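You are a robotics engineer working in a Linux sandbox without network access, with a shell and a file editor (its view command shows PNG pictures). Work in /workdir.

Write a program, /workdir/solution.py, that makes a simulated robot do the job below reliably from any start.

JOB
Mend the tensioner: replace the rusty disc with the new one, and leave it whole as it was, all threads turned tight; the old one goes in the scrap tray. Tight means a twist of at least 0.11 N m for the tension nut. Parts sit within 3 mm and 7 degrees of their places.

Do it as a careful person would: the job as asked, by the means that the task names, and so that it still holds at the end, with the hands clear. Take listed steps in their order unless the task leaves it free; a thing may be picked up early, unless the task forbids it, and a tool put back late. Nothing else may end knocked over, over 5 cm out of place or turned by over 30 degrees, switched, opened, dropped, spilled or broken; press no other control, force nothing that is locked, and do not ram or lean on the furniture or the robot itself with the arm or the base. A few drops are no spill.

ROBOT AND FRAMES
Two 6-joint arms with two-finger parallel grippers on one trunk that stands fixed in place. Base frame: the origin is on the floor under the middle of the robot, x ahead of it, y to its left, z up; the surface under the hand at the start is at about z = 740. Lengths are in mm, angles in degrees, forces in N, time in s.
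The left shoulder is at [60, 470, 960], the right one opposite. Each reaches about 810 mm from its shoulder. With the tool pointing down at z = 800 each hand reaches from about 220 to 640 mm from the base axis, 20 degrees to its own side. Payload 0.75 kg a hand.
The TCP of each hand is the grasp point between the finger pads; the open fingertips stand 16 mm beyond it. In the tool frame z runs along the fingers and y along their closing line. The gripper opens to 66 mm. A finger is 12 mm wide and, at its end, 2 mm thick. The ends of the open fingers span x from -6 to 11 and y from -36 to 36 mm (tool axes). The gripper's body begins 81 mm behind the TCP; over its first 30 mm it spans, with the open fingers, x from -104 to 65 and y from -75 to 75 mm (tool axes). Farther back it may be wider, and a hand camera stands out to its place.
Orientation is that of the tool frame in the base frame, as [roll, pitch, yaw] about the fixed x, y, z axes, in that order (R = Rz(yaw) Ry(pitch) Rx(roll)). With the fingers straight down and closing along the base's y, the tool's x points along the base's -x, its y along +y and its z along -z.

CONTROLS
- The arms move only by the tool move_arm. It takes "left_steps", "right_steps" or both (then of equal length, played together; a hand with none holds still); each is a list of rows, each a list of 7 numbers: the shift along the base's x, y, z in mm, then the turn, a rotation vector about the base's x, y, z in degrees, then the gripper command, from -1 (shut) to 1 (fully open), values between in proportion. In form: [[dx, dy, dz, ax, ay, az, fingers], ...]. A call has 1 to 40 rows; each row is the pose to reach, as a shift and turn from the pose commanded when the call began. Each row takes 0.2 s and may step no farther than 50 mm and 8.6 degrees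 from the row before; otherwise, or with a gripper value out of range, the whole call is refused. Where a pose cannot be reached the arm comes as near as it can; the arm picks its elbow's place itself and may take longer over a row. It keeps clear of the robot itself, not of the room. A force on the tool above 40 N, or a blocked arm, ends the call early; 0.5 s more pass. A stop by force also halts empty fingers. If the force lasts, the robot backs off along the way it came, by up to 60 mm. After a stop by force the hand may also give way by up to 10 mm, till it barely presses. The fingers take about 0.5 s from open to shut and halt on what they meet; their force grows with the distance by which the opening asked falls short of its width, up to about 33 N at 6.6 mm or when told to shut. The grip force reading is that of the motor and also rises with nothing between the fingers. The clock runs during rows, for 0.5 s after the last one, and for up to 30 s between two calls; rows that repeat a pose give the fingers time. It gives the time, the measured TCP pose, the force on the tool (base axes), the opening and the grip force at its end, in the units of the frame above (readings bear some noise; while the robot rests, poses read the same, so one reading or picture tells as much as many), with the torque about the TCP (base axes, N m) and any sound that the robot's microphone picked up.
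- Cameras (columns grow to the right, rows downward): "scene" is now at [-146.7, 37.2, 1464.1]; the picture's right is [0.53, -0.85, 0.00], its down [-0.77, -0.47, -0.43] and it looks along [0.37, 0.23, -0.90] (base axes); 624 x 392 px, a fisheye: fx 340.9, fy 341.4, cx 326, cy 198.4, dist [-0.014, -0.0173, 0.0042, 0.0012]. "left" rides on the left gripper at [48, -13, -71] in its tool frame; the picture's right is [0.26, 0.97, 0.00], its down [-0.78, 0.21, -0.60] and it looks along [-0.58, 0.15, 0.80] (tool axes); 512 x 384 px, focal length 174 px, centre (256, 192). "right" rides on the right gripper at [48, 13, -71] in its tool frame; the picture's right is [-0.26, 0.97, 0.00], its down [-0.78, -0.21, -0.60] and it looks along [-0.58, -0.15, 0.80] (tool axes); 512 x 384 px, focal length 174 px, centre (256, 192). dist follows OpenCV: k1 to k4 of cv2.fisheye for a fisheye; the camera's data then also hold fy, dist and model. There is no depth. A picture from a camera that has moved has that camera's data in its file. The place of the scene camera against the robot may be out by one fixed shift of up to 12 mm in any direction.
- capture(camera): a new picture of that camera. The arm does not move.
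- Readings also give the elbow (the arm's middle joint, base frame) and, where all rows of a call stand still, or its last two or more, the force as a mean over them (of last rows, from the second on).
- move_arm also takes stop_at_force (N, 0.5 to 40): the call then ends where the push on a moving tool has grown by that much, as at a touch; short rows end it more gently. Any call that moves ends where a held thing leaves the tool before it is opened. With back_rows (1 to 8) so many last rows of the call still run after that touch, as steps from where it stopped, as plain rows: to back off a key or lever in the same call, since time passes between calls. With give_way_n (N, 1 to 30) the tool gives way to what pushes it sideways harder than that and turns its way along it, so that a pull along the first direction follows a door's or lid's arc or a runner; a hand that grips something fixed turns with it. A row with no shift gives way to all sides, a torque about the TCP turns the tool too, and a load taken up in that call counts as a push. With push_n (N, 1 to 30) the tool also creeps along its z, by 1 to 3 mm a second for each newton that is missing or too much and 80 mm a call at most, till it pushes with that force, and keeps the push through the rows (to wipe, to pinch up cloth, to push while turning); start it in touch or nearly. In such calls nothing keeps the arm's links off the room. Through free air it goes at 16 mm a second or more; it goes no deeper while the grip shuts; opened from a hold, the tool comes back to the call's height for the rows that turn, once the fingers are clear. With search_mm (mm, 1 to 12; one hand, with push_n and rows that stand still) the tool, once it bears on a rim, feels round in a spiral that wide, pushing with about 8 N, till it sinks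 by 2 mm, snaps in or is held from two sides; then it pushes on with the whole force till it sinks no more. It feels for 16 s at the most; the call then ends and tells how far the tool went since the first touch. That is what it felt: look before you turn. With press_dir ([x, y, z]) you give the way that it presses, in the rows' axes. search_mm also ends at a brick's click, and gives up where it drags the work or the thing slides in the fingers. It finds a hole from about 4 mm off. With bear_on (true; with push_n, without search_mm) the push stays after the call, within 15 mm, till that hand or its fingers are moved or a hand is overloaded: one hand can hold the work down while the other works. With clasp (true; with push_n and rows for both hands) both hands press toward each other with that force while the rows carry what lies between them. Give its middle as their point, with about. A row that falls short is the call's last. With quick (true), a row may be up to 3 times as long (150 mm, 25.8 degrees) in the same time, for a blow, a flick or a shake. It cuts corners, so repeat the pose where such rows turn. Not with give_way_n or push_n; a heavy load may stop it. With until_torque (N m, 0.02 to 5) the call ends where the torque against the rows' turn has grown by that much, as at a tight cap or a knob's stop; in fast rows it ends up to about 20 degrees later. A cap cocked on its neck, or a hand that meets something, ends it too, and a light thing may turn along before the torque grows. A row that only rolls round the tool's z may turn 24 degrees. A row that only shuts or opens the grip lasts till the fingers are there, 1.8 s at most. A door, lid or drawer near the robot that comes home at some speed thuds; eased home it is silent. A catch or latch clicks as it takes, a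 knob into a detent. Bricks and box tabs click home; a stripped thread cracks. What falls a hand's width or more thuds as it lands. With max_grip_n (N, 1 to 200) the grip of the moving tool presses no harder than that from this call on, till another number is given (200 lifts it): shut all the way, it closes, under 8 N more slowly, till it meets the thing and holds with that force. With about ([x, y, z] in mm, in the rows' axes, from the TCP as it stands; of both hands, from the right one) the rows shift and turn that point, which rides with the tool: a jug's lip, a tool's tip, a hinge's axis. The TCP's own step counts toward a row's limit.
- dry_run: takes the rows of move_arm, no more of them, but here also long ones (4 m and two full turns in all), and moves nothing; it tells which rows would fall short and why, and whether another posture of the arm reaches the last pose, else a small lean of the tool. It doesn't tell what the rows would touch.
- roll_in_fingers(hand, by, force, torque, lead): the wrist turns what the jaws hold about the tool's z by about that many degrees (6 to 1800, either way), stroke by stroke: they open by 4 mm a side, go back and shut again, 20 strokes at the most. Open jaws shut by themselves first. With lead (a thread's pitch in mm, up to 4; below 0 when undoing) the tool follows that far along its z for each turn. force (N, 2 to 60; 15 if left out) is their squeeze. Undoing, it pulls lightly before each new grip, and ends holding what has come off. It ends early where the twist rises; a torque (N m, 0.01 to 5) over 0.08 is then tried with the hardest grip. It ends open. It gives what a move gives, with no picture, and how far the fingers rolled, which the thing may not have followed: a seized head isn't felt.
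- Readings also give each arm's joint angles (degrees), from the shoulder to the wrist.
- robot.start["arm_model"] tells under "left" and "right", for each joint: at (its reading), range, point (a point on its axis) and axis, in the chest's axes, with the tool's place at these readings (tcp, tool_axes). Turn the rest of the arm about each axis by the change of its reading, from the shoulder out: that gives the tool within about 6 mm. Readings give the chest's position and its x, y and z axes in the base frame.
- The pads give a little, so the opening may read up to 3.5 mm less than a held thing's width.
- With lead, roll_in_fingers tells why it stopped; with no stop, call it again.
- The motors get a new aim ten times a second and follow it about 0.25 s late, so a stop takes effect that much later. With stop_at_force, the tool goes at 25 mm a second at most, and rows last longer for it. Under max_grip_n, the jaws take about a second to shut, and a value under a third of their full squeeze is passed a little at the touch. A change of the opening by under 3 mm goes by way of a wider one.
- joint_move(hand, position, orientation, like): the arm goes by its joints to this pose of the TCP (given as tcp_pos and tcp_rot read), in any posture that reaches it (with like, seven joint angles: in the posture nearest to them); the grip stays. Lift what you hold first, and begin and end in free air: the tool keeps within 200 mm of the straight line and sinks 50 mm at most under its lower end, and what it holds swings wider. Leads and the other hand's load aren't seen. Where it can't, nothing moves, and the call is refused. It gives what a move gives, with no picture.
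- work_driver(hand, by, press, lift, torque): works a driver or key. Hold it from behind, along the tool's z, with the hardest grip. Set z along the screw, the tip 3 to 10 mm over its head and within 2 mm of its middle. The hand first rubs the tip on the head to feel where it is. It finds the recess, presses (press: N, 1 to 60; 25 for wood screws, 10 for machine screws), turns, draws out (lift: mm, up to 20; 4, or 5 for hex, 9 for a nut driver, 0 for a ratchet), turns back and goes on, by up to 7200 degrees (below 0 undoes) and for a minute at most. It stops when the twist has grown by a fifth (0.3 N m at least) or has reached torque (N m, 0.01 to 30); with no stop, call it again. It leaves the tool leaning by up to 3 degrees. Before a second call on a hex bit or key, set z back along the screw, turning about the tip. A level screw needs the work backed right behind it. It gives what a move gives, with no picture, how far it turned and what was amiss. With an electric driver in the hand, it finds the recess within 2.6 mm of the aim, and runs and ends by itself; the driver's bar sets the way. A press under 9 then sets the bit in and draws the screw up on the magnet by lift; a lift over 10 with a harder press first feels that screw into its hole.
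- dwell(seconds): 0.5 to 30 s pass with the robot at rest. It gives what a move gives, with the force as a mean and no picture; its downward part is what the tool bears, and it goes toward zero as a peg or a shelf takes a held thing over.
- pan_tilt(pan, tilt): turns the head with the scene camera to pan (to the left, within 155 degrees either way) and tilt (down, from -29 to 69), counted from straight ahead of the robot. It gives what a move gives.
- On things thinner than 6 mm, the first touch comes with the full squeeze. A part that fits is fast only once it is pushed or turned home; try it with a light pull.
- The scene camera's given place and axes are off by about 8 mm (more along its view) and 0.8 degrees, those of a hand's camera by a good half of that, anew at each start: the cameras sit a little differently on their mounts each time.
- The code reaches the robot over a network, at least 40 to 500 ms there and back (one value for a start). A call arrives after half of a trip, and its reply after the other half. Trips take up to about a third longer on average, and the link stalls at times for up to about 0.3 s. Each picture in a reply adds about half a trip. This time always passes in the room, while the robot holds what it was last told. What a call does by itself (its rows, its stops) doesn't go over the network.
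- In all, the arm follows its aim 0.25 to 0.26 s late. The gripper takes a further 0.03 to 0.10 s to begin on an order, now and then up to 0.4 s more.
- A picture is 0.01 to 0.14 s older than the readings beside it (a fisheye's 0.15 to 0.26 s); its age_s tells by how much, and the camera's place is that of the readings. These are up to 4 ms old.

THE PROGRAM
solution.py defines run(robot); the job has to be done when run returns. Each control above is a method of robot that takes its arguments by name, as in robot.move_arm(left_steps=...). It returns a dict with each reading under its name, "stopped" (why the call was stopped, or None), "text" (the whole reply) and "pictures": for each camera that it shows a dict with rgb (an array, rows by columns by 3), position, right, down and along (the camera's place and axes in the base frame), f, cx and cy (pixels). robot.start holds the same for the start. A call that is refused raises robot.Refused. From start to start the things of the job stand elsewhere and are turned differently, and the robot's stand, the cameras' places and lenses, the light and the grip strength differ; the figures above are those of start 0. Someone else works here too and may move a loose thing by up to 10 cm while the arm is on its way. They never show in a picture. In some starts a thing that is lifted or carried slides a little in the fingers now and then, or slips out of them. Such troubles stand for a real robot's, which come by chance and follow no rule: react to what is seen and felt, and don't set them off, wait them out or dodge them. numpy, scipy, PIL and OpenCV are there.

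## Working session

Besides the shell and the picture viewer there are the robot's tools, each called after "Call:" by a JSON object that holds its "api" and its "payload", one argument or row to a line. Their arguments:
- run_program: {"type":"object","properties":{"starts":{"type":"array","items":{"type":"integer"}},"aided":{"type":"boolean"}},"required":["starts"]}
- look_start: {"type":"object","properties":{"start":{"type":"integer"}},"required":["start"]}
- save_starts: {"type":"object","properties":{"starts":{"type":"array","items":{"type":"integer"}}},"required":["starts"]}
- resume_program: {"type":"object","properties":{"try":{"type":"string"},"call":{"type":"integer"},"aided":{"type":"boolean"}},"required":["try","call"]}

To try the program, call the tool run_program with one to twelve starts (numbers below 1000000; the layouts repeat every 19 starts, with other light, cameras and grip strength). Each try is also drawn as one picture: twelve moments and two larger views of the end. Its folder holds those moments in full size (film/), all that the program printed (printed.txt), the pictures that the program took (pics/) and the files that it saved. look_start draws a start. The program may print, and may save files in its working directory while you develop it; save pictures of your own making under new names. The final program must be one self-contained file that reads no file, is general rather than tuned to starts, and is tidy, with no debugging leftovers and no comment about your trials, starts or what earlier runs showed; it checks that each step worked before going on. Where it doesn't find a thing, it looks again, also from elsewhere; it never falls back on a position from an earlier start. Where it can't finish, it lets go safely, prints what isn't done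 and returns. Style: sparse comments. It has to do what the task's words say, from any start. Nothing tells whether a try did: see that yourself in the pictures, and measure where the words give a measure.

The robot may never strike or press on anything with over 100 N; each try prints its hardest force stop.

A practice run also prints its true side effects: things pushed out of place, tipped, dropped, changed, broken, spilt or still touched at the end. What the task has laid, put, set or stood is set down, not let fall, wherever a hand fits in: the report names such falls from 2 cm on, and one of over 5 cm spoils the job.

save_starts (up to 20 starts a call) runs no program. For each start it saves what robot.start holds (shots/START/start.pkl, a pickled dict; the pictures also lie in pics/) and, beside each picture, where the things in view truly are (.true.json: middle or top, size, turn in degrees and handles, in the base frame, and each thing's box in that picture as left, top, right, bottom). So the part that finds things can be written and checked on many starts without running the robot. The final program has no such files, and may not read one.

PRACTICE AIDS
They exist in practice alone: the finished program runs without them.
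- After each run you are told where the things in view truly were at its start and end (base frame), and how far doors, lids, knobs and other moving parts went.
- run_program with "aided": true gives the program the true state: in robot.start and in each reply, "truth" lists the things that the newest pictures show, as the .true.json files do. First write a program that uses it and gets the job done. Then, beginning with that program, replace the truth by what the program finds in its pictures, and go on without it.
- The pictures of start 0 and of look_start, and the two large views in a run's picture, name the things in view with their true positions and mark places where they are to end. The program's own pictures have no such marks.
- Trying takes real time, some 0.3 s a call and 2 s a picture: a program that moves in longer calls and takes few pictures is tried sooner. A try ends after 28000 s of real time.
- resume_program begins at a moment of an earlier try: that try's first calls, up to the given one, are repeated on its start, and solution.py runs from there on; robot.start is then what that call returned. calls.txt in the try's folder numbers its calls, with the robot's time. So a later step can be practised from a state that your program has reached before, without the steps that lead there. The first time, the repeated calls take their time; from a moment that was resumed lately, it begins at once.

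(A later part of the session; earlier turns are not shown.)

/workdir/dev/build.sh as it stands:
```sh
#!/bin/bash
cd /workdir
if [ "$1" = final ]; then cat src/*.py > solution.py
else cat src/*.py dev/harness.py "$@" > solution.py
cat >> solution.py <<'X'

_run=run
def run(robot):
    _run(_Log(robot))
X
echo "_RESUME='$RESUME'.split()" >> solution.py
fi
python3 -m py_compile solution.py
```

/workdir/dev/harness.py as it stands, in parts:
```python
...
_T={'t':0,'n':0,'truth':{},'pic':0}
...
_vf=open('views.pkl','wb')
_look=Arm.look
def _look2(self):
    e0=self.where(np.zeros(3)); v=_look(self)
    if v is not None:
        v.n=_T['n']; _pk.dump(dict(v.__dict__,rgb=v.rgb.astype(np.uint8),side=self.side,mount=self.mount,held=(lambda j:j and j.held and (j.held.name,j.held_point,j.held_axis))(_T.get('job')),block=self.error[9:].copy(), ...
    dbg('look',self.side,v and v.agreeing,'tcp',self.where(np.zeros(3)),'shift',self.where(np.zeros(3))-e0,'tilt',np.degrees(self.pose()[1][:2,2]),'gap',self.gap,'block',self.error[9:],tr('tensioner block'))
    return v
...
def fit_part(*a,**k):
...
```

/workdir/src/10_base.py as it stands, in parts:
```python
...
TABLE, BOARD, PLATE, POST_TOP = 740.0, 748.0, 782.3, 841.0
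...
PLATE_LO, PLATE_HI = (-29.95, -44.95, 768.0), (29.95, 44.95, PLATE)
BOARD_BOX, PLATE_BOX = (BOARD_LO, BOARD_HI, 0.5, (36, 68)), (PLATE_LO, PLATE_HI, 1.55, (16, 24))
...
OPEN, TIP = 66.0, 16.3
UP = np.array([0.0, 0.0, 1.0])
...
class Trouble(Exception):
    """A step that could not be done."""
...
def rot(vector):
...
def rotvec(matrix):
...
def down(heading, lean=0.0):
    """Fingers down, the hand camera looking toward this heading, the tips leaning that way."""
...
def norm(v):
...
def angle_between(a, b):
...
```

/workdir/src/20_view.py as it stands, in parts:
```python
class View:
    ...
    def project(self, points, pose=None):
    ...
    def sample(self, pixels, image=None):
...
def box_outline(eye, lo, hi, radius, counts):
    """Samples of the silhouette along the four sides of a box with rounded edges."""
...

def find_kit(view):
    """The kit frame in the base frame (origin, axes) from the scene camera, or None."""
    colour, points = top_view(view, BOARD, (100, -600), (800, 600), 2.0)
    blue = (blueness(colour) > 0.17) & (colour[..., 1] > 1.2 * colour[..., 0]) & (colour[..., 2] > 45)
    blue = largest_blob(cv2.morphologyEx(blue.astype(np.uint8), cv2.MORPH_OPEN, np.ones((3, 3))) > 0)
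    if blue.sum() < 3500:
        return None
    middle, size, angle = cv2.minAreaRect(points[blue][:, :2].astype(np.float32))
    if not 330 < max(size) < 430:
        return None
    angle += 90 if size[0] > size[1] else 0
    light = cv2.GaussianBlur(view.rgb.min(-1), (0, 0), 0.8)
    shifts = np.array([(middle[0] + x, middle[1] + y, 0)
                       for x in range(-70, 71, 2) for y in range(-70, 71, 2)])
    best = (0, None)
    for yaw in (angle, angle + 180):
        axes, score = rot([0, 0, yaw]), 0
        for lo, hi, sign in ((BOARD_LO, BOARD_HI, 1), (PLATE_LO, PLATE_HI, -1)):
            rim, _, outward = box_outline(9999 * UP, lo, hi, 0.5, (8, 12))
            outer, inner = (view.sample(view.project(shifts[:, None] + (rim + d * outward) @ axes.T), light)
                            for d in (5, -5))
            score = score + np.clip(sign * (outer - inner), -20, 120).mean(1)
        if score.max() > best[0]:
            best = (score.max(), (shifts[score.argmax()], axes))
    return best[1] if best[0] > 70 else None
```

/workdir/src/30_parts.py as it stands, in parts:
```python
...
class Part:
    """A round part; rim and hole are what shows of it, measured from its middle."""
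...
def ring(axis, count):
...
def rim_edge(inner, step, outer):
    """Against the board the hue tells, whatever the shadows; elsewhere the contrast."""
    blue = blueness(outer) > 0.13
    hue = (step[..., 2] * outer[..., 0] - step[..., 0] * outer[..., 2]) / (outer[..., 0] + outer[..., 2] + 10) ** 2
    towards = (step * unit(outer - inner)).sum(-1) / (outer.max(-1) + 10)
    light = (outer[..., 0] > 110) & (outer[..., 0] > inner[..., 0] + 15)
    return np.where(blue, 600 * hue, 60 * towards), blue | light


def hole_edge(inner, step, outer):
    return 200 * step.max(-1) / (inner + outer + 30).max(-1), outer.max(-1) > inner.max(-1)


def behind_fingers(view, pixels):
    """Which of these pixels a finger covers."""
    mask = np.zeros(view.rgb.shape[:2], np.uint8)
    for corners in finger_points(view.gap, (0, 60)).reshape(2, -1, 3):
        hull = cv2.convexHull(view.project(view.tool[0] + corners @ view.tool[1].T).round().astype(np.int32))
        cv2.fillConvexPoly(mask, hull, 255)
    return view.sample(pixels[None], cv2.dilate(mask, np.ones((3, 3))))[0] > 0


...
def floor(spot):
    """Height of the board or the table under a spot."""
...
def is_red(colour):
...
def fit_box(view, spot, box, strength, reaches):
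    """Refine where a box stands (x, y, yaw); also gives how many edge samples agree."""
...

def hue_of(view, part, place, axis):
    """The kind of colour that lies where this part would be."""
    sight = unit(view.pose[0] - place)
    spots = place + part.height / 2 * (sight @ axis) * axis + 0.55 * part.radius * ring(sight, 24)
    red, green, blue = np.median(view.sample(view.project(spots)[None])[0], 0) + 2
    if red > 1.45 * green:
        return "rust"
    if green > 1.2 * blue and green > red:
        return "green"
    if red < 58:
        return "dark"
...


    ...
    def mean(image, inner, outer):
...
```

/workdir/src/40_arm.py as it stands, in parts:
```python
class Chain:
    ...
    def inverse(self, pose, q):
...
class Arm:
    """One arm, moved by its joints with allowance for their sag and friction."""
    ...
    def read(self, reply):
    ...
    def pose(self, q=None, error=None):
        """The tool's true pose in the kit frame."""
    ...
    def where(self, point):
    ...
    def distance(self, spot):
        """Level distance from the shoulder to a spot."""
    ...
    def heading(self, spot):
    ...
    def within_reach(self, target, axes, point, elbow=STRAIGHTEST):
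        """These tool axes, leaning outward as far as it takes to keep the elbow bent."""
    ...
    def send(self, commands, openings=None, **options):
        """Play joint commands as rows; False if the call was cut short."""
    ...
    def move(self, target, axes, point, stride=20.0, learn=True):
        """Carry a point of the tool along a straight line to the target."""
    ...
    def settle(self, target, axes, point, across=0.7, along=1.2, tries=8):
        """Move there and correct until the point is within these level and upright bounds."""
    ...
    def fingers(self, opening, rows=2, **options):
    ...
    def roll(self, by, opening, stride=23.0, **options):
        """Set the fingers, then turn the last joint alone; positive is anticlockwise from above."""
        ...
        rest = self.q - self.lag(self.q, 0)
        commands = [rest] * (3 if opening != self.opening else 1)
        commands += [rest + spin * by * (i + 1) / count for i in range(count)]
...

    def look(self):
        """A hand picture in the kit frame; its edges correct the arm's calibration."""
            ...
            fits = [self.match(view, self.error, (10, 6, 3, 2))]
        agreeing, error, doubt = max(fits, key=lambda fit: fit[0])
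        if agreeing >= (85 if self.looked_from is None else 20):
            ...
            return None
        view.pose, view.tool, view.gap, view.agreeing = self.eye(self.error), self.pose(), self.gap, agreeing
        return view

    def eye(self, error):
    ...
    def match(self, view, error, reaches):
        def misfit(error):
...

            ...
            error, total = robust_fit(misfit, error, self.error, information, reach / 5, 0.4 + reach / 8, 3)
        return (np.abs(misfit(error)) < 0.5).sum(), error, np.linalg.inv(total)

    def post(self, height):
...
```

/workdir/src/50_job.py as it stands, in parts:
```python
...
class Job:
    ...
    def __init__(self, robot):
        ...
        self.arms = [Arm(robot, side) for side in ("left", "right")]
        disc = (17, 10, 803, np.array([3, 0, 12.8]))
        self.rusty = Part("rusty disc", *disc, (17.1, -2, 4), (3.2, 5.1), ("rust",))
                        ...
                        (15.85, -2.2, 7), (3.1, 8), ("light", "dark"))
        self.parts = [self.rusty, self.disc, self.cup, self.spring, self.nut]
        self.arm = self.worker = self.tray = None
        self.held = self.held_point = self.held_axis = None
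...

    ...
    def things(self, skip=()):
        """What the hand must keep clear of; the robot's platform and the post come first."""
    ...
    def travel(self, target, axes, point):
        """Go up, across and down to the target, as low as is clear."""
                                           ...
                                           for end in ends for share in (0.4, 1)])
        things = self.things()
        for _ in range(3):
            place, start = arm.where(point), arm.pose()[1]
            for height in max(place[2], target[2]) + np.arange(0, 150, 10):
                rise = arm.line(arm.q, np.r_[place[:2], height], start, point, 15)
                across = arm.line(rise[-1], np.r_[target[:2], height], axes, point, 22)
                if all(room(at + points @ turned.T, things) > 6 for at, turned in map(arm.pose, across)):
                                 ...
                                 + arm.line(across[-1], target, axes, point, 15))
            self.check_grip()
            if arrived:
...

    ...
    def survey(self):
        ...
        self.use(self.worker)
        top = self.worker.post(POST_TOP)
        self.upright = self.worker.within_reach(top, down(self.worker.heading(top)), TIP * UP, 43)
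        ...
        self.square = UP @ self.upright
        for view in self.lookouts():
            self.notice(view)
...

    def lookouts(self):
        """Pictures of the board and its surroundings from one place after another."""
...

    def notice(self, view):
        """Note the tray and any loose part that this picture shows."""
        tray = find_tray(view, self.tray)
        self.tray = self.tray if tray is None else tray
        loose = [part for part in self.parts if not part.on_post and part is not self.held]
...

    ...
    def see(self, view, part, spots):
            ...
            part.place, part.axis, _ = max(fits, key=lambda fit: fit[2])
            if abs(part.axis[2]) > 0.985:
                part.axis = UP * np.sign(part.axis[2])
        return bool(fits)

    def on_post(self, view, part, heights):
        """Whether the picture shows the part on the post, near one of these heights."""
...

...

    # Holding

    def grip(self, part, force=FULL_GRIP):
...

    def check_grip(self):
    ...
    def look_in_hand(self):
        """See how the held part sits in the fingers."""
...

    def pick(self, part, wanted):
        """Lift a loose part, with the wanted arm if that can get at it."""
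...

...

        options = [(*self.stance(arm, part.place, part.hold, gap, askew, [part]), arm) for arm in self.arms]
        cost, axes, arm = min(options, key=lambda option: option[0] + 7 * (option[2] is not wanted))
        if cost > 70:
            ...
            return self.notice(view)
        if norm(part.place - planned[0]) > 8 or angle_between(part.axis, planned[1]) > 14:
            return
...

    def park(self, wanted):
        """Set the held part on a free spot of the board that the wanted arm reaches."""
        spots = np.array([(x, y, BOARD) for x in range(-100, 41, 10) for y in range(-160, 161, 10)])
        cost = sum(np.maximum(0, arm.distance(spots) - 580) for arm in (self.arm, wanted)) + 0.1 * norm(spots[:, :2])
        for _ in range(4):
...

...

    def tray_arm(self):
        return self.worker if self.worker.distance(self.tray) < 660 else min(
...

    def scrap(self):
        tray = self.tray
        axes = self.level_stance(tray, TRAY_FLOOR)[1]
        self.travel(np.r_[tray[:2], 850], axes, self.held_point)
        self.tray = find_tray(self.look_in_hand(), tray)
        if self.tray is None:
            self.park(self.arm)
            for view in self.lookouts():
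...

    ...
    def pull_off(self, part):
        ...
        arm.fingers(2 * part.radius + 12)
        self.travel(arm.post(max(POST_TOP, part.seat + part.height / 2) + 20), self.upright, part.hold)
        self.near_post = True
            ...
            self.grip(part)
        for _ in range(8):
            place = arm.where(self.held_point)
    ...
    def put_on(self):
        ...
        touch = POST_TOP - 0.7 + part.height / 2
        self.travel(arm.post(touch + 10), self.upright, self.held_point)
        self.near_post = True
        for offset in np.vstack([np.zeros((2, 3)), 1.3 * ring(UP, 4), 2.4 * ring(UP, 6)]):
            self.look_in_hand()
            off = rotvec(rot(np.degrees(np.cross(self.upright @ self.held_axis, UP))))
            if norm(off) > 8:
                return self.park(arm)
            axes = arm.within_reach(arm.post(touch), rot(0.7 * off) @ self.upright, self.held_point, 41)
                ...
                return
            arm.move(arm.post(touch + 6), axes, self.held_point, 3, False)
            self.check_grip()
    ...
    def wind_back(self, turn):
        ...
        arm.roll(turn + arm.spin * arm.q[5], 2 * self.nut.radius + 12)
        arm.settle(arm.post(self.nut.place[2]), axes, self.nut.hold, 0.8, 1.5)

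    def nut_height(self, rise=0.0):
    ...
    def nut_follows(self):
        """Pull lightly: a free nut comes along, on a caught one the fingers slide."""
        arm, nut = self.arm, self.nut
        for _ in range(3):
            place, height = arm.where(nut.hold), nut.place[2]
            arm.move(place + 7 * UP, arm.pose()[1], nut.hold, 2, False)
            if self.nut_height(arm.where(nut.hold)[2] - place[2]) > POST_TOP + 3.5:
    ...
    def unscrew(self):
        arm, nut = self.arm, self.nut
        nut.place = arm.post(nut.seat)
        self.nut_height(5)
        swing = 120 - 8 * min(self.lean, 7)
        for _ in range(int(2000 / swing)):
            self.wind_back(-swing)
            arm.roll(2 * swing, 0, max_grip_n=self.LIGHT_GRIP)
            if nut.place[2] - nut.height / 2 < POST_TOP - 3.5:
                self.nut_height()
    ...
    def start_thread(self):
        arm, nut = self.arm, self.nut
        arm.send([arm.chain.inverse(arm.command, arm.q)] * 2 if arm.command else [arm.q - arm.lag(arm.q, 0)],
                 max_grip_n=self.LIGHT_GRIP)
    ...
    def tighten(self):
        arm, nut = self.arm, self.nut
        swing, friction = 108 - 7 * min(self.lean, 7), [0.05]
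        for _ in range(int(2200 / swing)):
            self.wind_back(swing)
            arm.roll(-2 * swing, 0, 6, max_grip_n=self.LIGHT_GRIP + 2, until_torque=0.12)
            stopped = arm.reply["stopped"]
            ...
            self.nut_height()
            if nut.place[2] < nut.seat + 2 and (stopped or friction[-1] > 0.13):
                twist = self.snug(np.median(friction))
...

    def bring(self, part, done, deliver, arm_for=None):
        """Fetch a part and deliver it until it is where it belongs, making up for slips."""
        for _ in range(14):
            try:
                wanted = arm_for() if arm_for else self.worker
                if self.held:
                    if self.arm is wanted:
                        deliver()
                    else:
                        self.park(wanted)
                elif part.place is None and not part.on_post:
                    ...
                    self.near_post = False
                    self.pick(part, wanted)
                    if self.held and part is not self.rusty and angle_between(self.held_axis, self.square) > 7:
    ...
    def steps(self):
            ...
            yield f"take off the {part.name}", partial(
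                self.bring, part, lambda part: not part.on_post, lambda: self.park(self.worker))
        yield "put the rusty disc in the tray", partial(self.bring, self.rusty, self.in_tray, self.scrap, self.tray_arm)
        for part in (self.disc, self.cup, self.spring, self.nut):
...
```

View /workdir/pics/a.png

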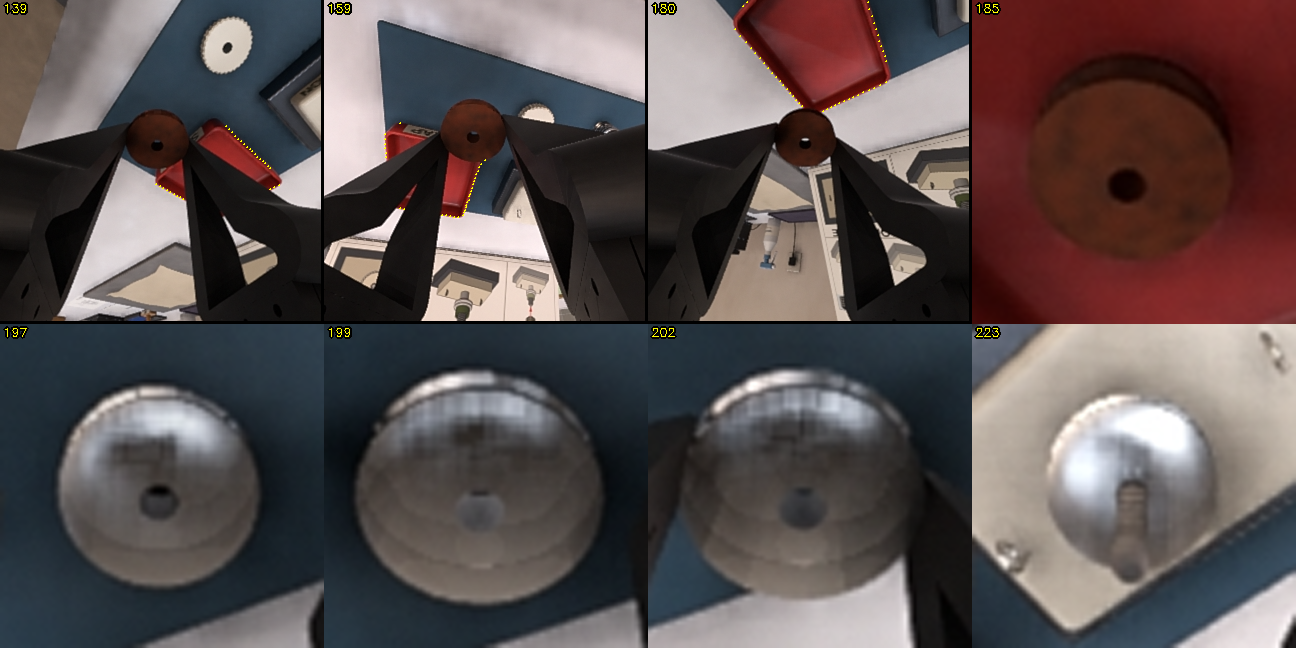

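```bash
cd /workdir && cat > dev/ed.py <<'E'
class F:
    def __init__(s,n): s.p='/workdir/'+n; s.s=open(s.p).read()
    def r(s,a,b):
        assert a in s.s,a; s.s=s.s.replace(a,b); open(s.p,'w').write(s.s); return s
    def cut(s,a,z,b):
        i=s.s.index(a); j=s.s.index(z,i+1) if z else len(s.s); s.s=s.s[:i]+b+s.s[j:]; open(s.p,'w').write(s.s); return s
B,V,P,A,J,H=[F(n) for n in ('src/10_base.py','src/20_view.py','src/30_parts.py','src/40_arm.py','src/50_job.py','dev/harness.py')]
E
python3 - <<'E'
exec(open('/workdir/dev/ed.py').read())
P.cut("    light = (outer[..., 0] > 110)","def behind_fingers",'''    light = (outer[..., 0] > 110) & (outer[..., 0] > inner[..., 0] + 15)
    red = is_red(outer) & ~is_red(inner)
    return np.where(blue, 600 * hue, np.where(red, 150, 70) * towards), blue | light | red


def hole_edge(inner, step, outer):
    rise = 200 * step / (inner + outer + 30).max(-1, keepdims=True)
    return np.maximum(rise.max(-1), -0.7 * rise.min(-1)), True


''')
P.cut('''    if red > 1.45 * green:''','''    if green > 1.2''','''    if red > 1.45 * green:
        return "red" if blue > 0.85 * green else "rust"
''')
P.r('''def hue_of(''','''def find_block(view, known):
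    """Where the block has got to, by its light plate on a dark foot."""
    light = cv2.GaussianBlur(view.rgb.min(-1), (0, 0), 1.0)
    shifts = np.array([(known[0] + x, known[1] + y, 0) for x in range(-110, 111, 4) for y in range(-110, 111, 4)])
    fits = []
    for yaw in known[2] + np.arange(-90, 90, 7.5):
        score = -rim_contrast(view, light, shifts, rot(yaw * UP), PLATE_LO, PLATE_HI).clip(-70, 20).mean(1)
        fits.append((score.max(), *shifts[score.argmax(), :2], yaw))
    spot, agreeing = fit_box(view, max(fits)[1:], PLATE_BOX, plate_edge, (8, 4, 2))
    return spot if agreeing >= 25 else known


def hue_of(''')
V.cut("            rim, _, outward = box_outline(9999","        if score.max()",'''            score = score + np.clip(sign * rim_contrast(view, light, shifts, axes, lo, hi), -20, 120).mean(1)
''')
V.r('''def find_kit(''','''def rim_contrast(view, light, shifts, axes, lo, hi):
    """Brightness outside less that inside along a box's rim, for each place of the box."""
    rim, _, outward = box_outline(9999 * UP, lo, hi, 0.5, (8, 12))
    outer, inner = (view.sample(view.project(shifts[:, None] + (rim + d * outward) @ axes.T), light)
                    for d in (5, -5))
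    return outer - inner


def find_kit(''')
A.r("view.pose, view.tool, view.gap, view.agreeing = self.eye(self.error), self.pose(), self.gap, agreeing","view.pose, view.tool, view.gap = self.eye(self.error), self.pose(), self.gap\n        view.shows_plate = on_plate >= 15")
A.r("agreeing, error, doubt = max(","agreeing, on_plate, error, doubt = max(")
A.r("        return (np.abs(misfit(error)) < 0.5).sum(), error, np.linalg.inv(total)","        agree = np.abs(misfit(error)) < 0.5\n        return agree.sum(), agree[len(board[0]):].sum(), error, np.linalg.inv(total)")
A.r("(3 if opening != self.opening else 1)","(1 if opening == self.opening else 3 if opening else 5)")
H.r("v and v.agreeing","_T.get('ag')").r("_look=Arm.look","""_mt=Arm.match
def _mt2(s,*a):
    r=_mt(s,*a); _T['ag']=f'{r[0]}/{r[1]}'; return r
Arm.match=_mt2
_look=Arm.look""")
J.cut("        disc = (17, 10","        self.parts =",'''        disc = (17, 10, 803, np.array([3, 0, 12.8]), (17.1, -1.2, 4.8), (3.2, 5.9))
        self.rusty = Part("rusty disc", *disc, ("rust",))
        self.disc = Part("new disc", *disc, ("light", "dark"), on_post=False)
        self.cup = Part("spring cup", 13, 11, 813.8, np.array([3, 0, 13.3]), (13, -2.7, 6.9), (3.2, 4.4), ("green",))
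        self.spring = Part("tension spring", 8.5, 18, 826, np.array([3.2, 0, 14.3]), (8.1, -7.3, 8.5), (7, 8.7),
                           ("dark", "light"))
        self.nut = Part("tension nut", 16, 16, 843, np.array([0.7, 0, 7.5]), (15.85, -1.4, 7.8), (3.1, 8.8),
                        ("light",))
''')
J.cut("    def on_post(","    # Holding",'''    def on_post(self, view, part, heights=()):
        """Whether the picture shows the part on the post; the nut is sought near these heights."""
        place, share = self.worker.post(part.seat), 1
        if part is self.nut:
            place, _, share = max((fit_part(view, part, self.worker.post(height), UP, np.diag([0.7, 0.7, 2]), 1.5)
                                   for height in heights), key=lambda fit: fit[2])
        part.on_post = share > 0.35 and hue_of(view, part, place, UP) == part.hues[0]
        if part.on_post:
            part.place, part.axis = place, UP
        return part.on_post

    def over_post(self, height, point):
        """Hover over the post and look; the block is sought anew if it has moved."""
        arm = self.arm
        for _ in range(3):
            self.travel(arm.post(height), self.upright, point)
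            view = self.look_in_hand() if self.held else arm.look()
            if view.shows_plate:
                self.near_post = True
                return view
            self.rise(930)
            arm.error[9:] = find_block(arm.look(), arm.error[9:])
            self.face_post()
        raise Trouble("the tensioner is not to be seen")

    def locate(self, part):
        """Find a part that has gone astray."""
        if self.arm is self.worker and self.near_post:
            self.on_post(self.over_post(870, TIP * UP), part, part.seat + np.array([0, 3, 6]))
        views = self.lookouts()
        while part.place is None:
            view = next(views, None)
            if view is None:
                raise Trouble(f"the {part.name} is not to be seen")
            self.notice(view)

''')
J.cut("        top = self.worker.post(POST_TOP)","        for view in self.lookouts()","        self.face_post()\n")
J.r("    def lookouts(",'''    def face_post(self):
        """Choose how the hand stands at the post, and so how parts must sit in it."""
        top = self.worker.post(POST_TOP)
        self.upright = self.worker.within_reach(top, down(self.worker.heading(top)), TIP * UP, 43)
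        self.lean = angle_between(self.upright[:, 2], -UP)
        self.square = UP @ self.upright

    def lookouts(''')
J.r('''            if abs(part.axis[2]) > 0.985:
''','''            flat = np.ptp(floor(part.place + 0.6 * part.radius * ring(UP, 8))) == 0
            if abs(part.axis[2]) > (0.96 if flat else 0.99):
''')
J.r("angle_between(part.axis, planned[1]) > 14","angle_between(part.axis, planned[1]) > 10")
J.cut("    def tray_arm(","        tray = self.tray","""    def scrap(self):
        nearer = min(self.arms, key=lambda arm: arm.distance(self.tray))
        if self.arm.distance(self.tray) > max(680, nearer.distance(self.tray) + 30):
            self.wanted = nearer
            return
""")
J.cut("        self.travel(arm.post(max(POST_TOP, part.seat","        for _ in range(8):",'''        view = self.over_post(max(POST_TOP, part.seat + part.height / 2 + 6) + 16, part.hold)
        if not self.on_post(view, part, part.seat + np.array([0, 3, 6])):
            raise Slip
        if part is self.nut:
            self.unscrew()
        else:
            arm.settle(part.place, self.upright, part.hold, 0.9, 1.1)
            self.grip(part)
''')
J.cut("        self.travel(arm.post(touch + 10)","            if norm(off) > 8",'''        for offset in np.vstack([np.zeros((2, 3)), 1.3 * ring(UP, 4), 2.4 * ring(UP, 6)]):
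            self.over_post(touch + 10, self.held_point)
            off = np.degrees(np.cross(self.upright @ self.held_axis, UP))
''')
J.r("if norm(off) > 8:","if angle_between(self.held_axis, self.square) > 8:")
J.r("            arm.move(arm.post(touch + 6), axes, self.held_point, 3, False)","            arm.move(arm.post(touch + 10), axes, self.held_point, 3, False)")
J.r('''        things = self.things()
        for _ in range(3):
            place, start = arm.where(point), arm.pose()[1]
''','''        things = self.things()
        for _ in range(3):
            place, start = arm.where(point), arm.pose()[1]
            if norm(place - target) < 5 and norm(rotvec(axes @ start.T)) < 8:
                return
''')
J.r('''        nut.place = arm.post(nut.seat)
        self.nut_height(5)
''','')
J.r("arm.roll(2 * swing, 0, max_grip_n=self.LIGHT_GRIP)","arm.roll(2 * swing, 0, 16, max_grip_n=self.FIRM_GRIP)").r("< POST_TOP - 3.5:","< POST_TOP - 2.5:")
J.r("axes, self.nut.hold, 0.8, 1.5)","axes, self.nut.hold, 0.8, 2.2)")
J.r('''        arm, nut = self.arm, self.nut
        for _ in range(3):
            place, height''','''        arm, nut = self.arm, self.nut
        arm.fingers(0, max_grip_n=self.LIGHT_GRIP)
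        for _ in range(3):
            place, height''')
J.cut("        arm.send([arm.chain.inverse(arm.command","        self.check_grip()","        arm.roll(-150 + 10 * min(self.lean, 7), 0, 10, max_grip_n=self.FIRM_GRIP)\n")
J.r("108 - 7 * min","104 - 7 * min").r("max_grip_n=self.LIGHT_GRIP + 2, until_torque=0.12","max_grip_n=self.FIRM_GRIP, until_torque=0.11")
J.r("nut.seat + 2 and","nut.seat + 2.5 and").r("friction[-1] > 0.13","friction[-1] > 0.11")
J.r("def bring(self, part, done, deliver, arm_for=None)","def bring(self, part, done, deliver)").r(", self.scrap, self.tray_arm)",", self.scrap)")
J.r('''        for _ in range(14):
            try:
                wanted = arm_for() if arm_for else self.worker
''','''        self.wanted = self.worker
        for _ in range(16):
            try:
''').r("self.arm is wanted","self.arm is self.wanted").r("self.park(wanted)","self.park()").r("self.pick(part, wanted)","self.pick(part)").r("def pick(self, part, wanted)","def pick(self, part)").r("is not wanted)","is not self.wanted)")
J.r("def park(self, wanted)","def park(self)").r("(self.arm, wanted)","(self.arm, self.wanted)").r("self.park(self.arm)","self.park()").r("self.park(arm)","self.park()").r("lambda: self.park(self.worker)","self.park").r("self.arm = self.worker = self.tray","self.arm = self.worker = self.wanted = self.tray")
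E
dev/build.sh
```

```text
(no output)
```

Call:
{"api": "run_program", "payload": {
  "starts": [0,1,2,4,9,13],
  "aided": true
}}

```text
start 0: the program ran to its end; ended at 337 s after 168 calls; force stops 0; side effects: none; picture: runs/020_start0/film.png
truly, at the start (base frame, mm): disc middle [288.0, 174.0, 753.0], turned 158.0 degrees; spring cup middle [340.0, -10.0, 814.0], turned -90.0 degrees; tension nut middle [340.0, -10.0, 843.0], turned -90.0 degrees; rusty disc middle [340.0, -10.0, 803.0], turned -90.0 degrees; scrap top [340.0, -145.0, 752.0], turned -90.0 degrees; scrap tray middle [340.0, -145.0, 759.0], turned -90.0 degrees; tensioner block middle [340.0, -10.0, 795.0], turned -90.0 degrees; service board middle [310.0, -10.0, 744.0], turned -90.0 degrees; tensioner leaflet middle [630.0, -85.0, 873.0], turned -90.0 degrees; embroidery hoop middle [504.0, 189.0, 744.0], turned -20.0 degrees
truly, at the end (base frame, mm): disc middle [351.0, 139.0, 753.0], turned 162.0 degrees; spring cup middle [251.0, 22.0, 754.0], turned -67.0 degrees; tension spring middle [253.0, -69.0, 757.0], turned -51.0 degrees; tension nut middle [272.0, 78.0, 756.0], turned 140.0 degrees; rusty disc middle [341.0, -146.0, 757.0], turned -68.0 degrees; scrap top [341.0, -145.0, 752.0], turned -90.0 degrees; lint roller middle [460.0, 410.0, 766.0], turned -85.0 degrees; sponge middle [550.0, 360.0, 756.0]; scrap tray middle [341.0, -145.0, 759.0], turned -90.0 degrees; embroidery hoop middle [504.0, 189.0, 744.0], turned -20.0 degrees; linen square middle [593.0, -523.0, 753.0], its own corners [[459.0, -390.0, 753.0], [467.0, -647.0, 759.0], [710.0, -648.0, 753.0], [704.0, -392.0, 759.0]], 100% lying open; wool pressing mat middle [590.0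, -520.0, 746.0], turned -90.0 degrees; folded fabric middle [670.0, 440.0, 748.0], turned -87.0 degrees
Stopped: there is no free spot on the board. Not done: put on the new disc; put on the spring cup; put on the tension spring; put on the tension nut; tighten the nut.

start 1: the program ran to its end; ended at 486 s after 209 calls; force stops 0; side effects: none; picture: runs/020_start1/film.png
truly, at the start (base frame, mm): disc middle [212.0, -50.0, 753.0], turned 152.0 degrees; spring cup middle [290.0, -110.0, 814.0], turned -90.0 degrees; tension nut middle [290.0, -110.0, 843.0], turned -90.0 degrees; rusty disc middle [290.0, -110.0, 803.0], turned -90.0 degrees; scrap top [290.0, -245.0, 752.0], turned -90.0 degrees; tensioner block middle [290.0, -110.0, 795.0], turned -90.0 degrees; service board middle [260.0, -110.0, 744.0], turned -90.0 degrees; embroidery hoop middle [454.0, 89.0, 744.0], turned -20.0 degrees; scrap tray middle [290.0, -245.0, 759.0], turned -90.0 degrees; tensioner leaflet middle [580.0, -185.0, 873.0], turned -90.0 degrees; lint roller middle [410.0, 310.0, 766.0], turned -85.0 degrees; linen square middle [543.0, -623.0, 753.0], its own corners [[409.0, -490.0, 753.0], [417.0, -747.0, 759.0], [660.0, -748.0, 753.0], [654.0, -492.0, 759.0]], 100% lying open; wool pressing mat middle [540.0, -620.0, 746.0], turned -90.0 degrees; sponge middle [500.0, 260.0, 756.0]; embroidery hoop middle [623.0, 102.0, 744.0], turned 40.0 degrees
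truly, at the end (base frame, mm): disc middle [212.0, -50.0, 753.0], turned 152.0 degrees; spring cup middle [281.0, 50.0, 754.0], turned -79.0 degrees; tension nut middle [281.0, -11.0, 756.0], turned 128.0 degrees; rusty disc middle [292.0, -245.0, 757.0], turned -103.0 degrees; scrap top [290.0, -245.0, 752.0], turned -90.0 degrees; lint roller middle [410.0, 310.0, 766.0], turned -85.0 degrees; scrap tray middle [290.0, -245.0, 759.0], turned -90.0 degrees; sponge middle [500.0, 260.0, 756.0]; tensioner leaflet middle [580.0, -185.0, 873.0], turned -90.0 degrees; tensioner block middle [290.0, -113.0, 795.0], turned -89.0 degrees; folded fabric middle [620.0, 340.0, 748.0], turned -87.0 degrees; service board middle [260.0, -110.0, 744.0], turned -90.0 degrees; linen square middle [543.0, -623.0, 753.0], its own corners [[409.0, -490.0, 753.0], [417.0, -747.0, 759.0], [660.0, -748.0, 753.0], [654.0, -492.0, 759.0]], 100% lying open; wool pressing mat middle [540.0, -620.0, 746.0], turned -90.0 degrees; embroidery hoop middle [454.0, 89.0, 744.0], turned -20.0 degrees
Stopped: the new disc keeps going astray. Not done: put on the new disc; put on the spring cup; put on the tension spring; put on the tension nut; tighten the nut.

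start 2: the program ran to its end; ended at 881 s after 395 calls; force stops 0; side effects: none; picture: runs/020_start2/film.png
truly, at the start (base frame, mm): disc middle [419.0, 26.0, 750.0], turned -169.0 degrees; spring cup middle [340.0, -60.0, 814.0], turned -90.0 degrees; tension nut middle [340.0, -60.0, 843.0], turned -90.0 degrees; rusty disc middle [340.0, -60.0, 803.0], turned -90.0 degrees; scrap top [340.0, -195.0, 752.0], turned -90.0 degrees; tensioner block middle [340.0, -60.0, 795.0], turned -90.0 degrees; scrap tray middle [340.0, -195.0, 759.0], turned -90.0 degrees; service board middle [310.0, -60.0, 744.0], turned -90.0 degrees; embroidery hoop middle [504.0, 139.0, 744.0], turned -20.0 degrees; tensioner leaflet middle [630.0, -135.0, 873.0], turned -90.0 degrees; lint roller middle [460.0, 360.0, 766.0], turned -85.0 degrees
truly, at the end (base frame, mm): disc middle [345.0, -65.0, 803.0], turned 179.0 degrees; spring cup middle [344.0, -66.0, 814.0], turned -92.0 degrees; tension spring middle [344.0, -66.0, 826.0], turned -95.0 degrees; tension nut middle [344.0, -65.0, 843.0], turned -157.0 degrees; rusty disc middle [341.0, -193.0, 757.0], turned -73.0 degrees; scrap top [340.0, -194.0, 752.0], turned -90.0 degrees; lint roller middle [460.0, 360.0, 766.0], turned -85.0 degrees; scrap tray middle [340.0, -194.0, 759.0], turned -90.0 degrees; sponge middle [550.0, 310.0, 756.0]; linen square middle [593.0, -573.0, 753.0], its own corners [[459.0, -440.0, 753.0], [467.0, -697.0, 759.0], [710.0, -698.0, 753.0], [704.0, -442.0, 759.0]], 100% lying open; wool pressing mat middle [590.0, -570.0, 746.0], turned -90.0 degrees; embroidery hoop middle [504.0, 139.0, 744.0], turned -20.0 degrees; tensioner block middle [344.0, -65.0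, 795.0], turned -93.0 degrees; folded fabric middle [670.0, 390.0, 748.0], turned -87.0 degrees; tensioner leaflet middle [630.0, -135.0, 873.0], turned -90.0 degrees; service board middle [311.0, -59.0, 744.0], turned -90.0 degrees
The nut is tight at 0.22 N m.
The tensioner is mended and the rusty disc is in the scrap tray.

start 4: the program ran to its end; ended at 638 s after 306 calls; force stops 0; side effects: none; picture: runs/020_start4/film.png
truly, at the start (base frame, mm): disc middle [424.0, 198.0, 753.0], turned -46.0 degrees; tension nut middle [440.0, 40.0, 843.0], turned -90.0 degrees; scrap top [440.0, -95.0, 752.0], turned -90.0 degrees; tensioner block middle [440.0, 40.0, 795.0], turned -90.0 degrees; scrap tray middle [440.0, -95.0, 759.0], turned -90.0 degrees; service board middle [410.0, 40.0, 744.0], turned -90.0 degrees; embroidery hoop middle [604.0, 239.0, 744.0], turned -20.0 degrees
truly, at the end (base frame, mm): disc middle [441.0, 42.0, 803.0], turned -65.0 degrees; spring cup middle [441.0, 43.0, 814.0], turned -90.0 degrees; tension spring middle [441.0, 43.0, 826.0], turned -115.0 degrees; tension nut middle [441.0, 43.0, 843.0], turned -168.0 degrees; rusty disc middle [441.0, -94.0, 757.0], turned -82.0 degrees; scrap top [440.0, -95.0, 752.0], turned -90.0 degrees; lint roller middle [560.0, 460.0, 766.0], turned -85.0 degrees; sponge middle [650.0, 410.0, 756.0]; embroidery hoop middle [604.0, 239.0, 744.0], turned -20.0 degrees; scrap tray middle [440.0, -95.0, 759.0], turned -90.0 degrees
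Stopped: . Not done: tighten the nut.

start 9: the program ran to its end; ended at 1100 s after 637 calls; force stops 0; side effects: none; picture: runs/020_start9/film.png
truly, at the start (base frame, mm): disc middle [345.0, 97.0, 753.0], turned 2.0 degrees; spring cup middle [440.0, -10.0, 814.0], turned -90.0 degrees; tension nut middle [440.0, -10.0, 843.0], turned -90.0 degrees; rusty disc middle [440.0, -10.0, 803.0], turned -90.0 degrees; scrap top [440.0, -145.0, 752.0], turned -90.0 degrees; tensioner block middle [440.0, -10.0, 795.0], turned -90.0 degrees; service board middle [410.0, -10.0, 744.0], turned -90.0 degrees; scrap tray middle [440.0, -145.0, 759.0], turned -90.0 degrees; embroidery hoop middle [604.0, 189.0, 744.0], turned -20.0 degrees; lint roller middle [560.0, 410.0, 766.0], turned -85.0 degrees
truly, at the end (base frame, mm): disc middle [449.0, 7.0, 803.0], turned -24.0 degrees; spring cup middle [449.0, 7.0, 814.0], turned -114.0 degrees; tension nut middle [449.0, 7.0, 843.0], turned -114.0 degrees; rusty disc middle [444.0, -141.0, 757.0], turned -89.0 degrees; scrap top [441.0, -143.0, 752.0], turned -90.0 degrees; lint roller middle [560.0, 410.0, 766.0], turned -85.0 degrees; scrap tray middle [441.0, -143.0, 759.0], turned -90.0 degrees; sponge middle [650.0, 360.0, 756.0]; embroidery hoop middle [604.0, 189.0, 744.0], turned -20.0 degrees
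Stopped: . Not done: tighten the nut.

start 13: the program ran to its end; ended at 837 s after 382 calls; force stops 0; side effects: none; picture: runs/020_start13/film.png
truly, at the start (base frame, mm): disc middle [361.0, -54.0, 753.0], turned -164.0 degrees; spring cup middle [440.0, -60.0, 814.0], turned -90.0 degrees; tension nut middle [440.0, -60.0, 843.0], turned -90.0 degrees; rusty disc middle [440.0, -60.0, 803.0], turned -90.0 degrees; scrap top [463.0, 100.0, 752.0], turned 127.0 degrees; scrap tray middle [463.0, 100.0, 759.0], turned 127.0 degrees; tensioner block middle [440.0, -60.0, 795.0], turned -90.0 degrees; service board middle [410.0, -60.0, 744.0], turned -90.0 degrees; embroidery hoop middle [604.0, 139.0, 744.0], turned -20.0 degrees; lint roller middle [560.0, 360.0, 766.0], turned -85.0 degrees; sponge middle [650.0, 310.0, 756.0]
truly, at the end (base frame, mm): disc middle [420.0, -67.0, 803.0], turned 169.0 degrees; tension nut middle [419.0, -67.0, 843.0], turned 180.0 degrees; rusty disc middle [462.0, 99.0, 757.0], turned -16.0 degrees; scrap top [463.0, 101.0, 752.0], turned 127.0 degrees; lint roller middle [560.0, 360.0, 766.0], turned -85.0 degrees; scrap tray middle [463.0, 101.0, 759.0], turned 127.0 degrees; sponge middle [650.0, 310.0, 756.0]; tensioner block middle [419.0, -67.0, 795.0], turned -102.0 degrees; service board middle [410.0, -59.0, 744.0], turned -90.0 degrees
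Stopped: . Not done: tighten the nut.
```

```bash
cd /workdir && ls && wc -l src/*.py
```

```text
__pycache__
dev
pics
runs
shots
solution.py
src
start0
tab.py
   79 src/10_base.py
  185 src/20_view.py
  228 src/30_parts.py
  274 src/40_arm.py
  587 src/50_job.py
 1353 total
```

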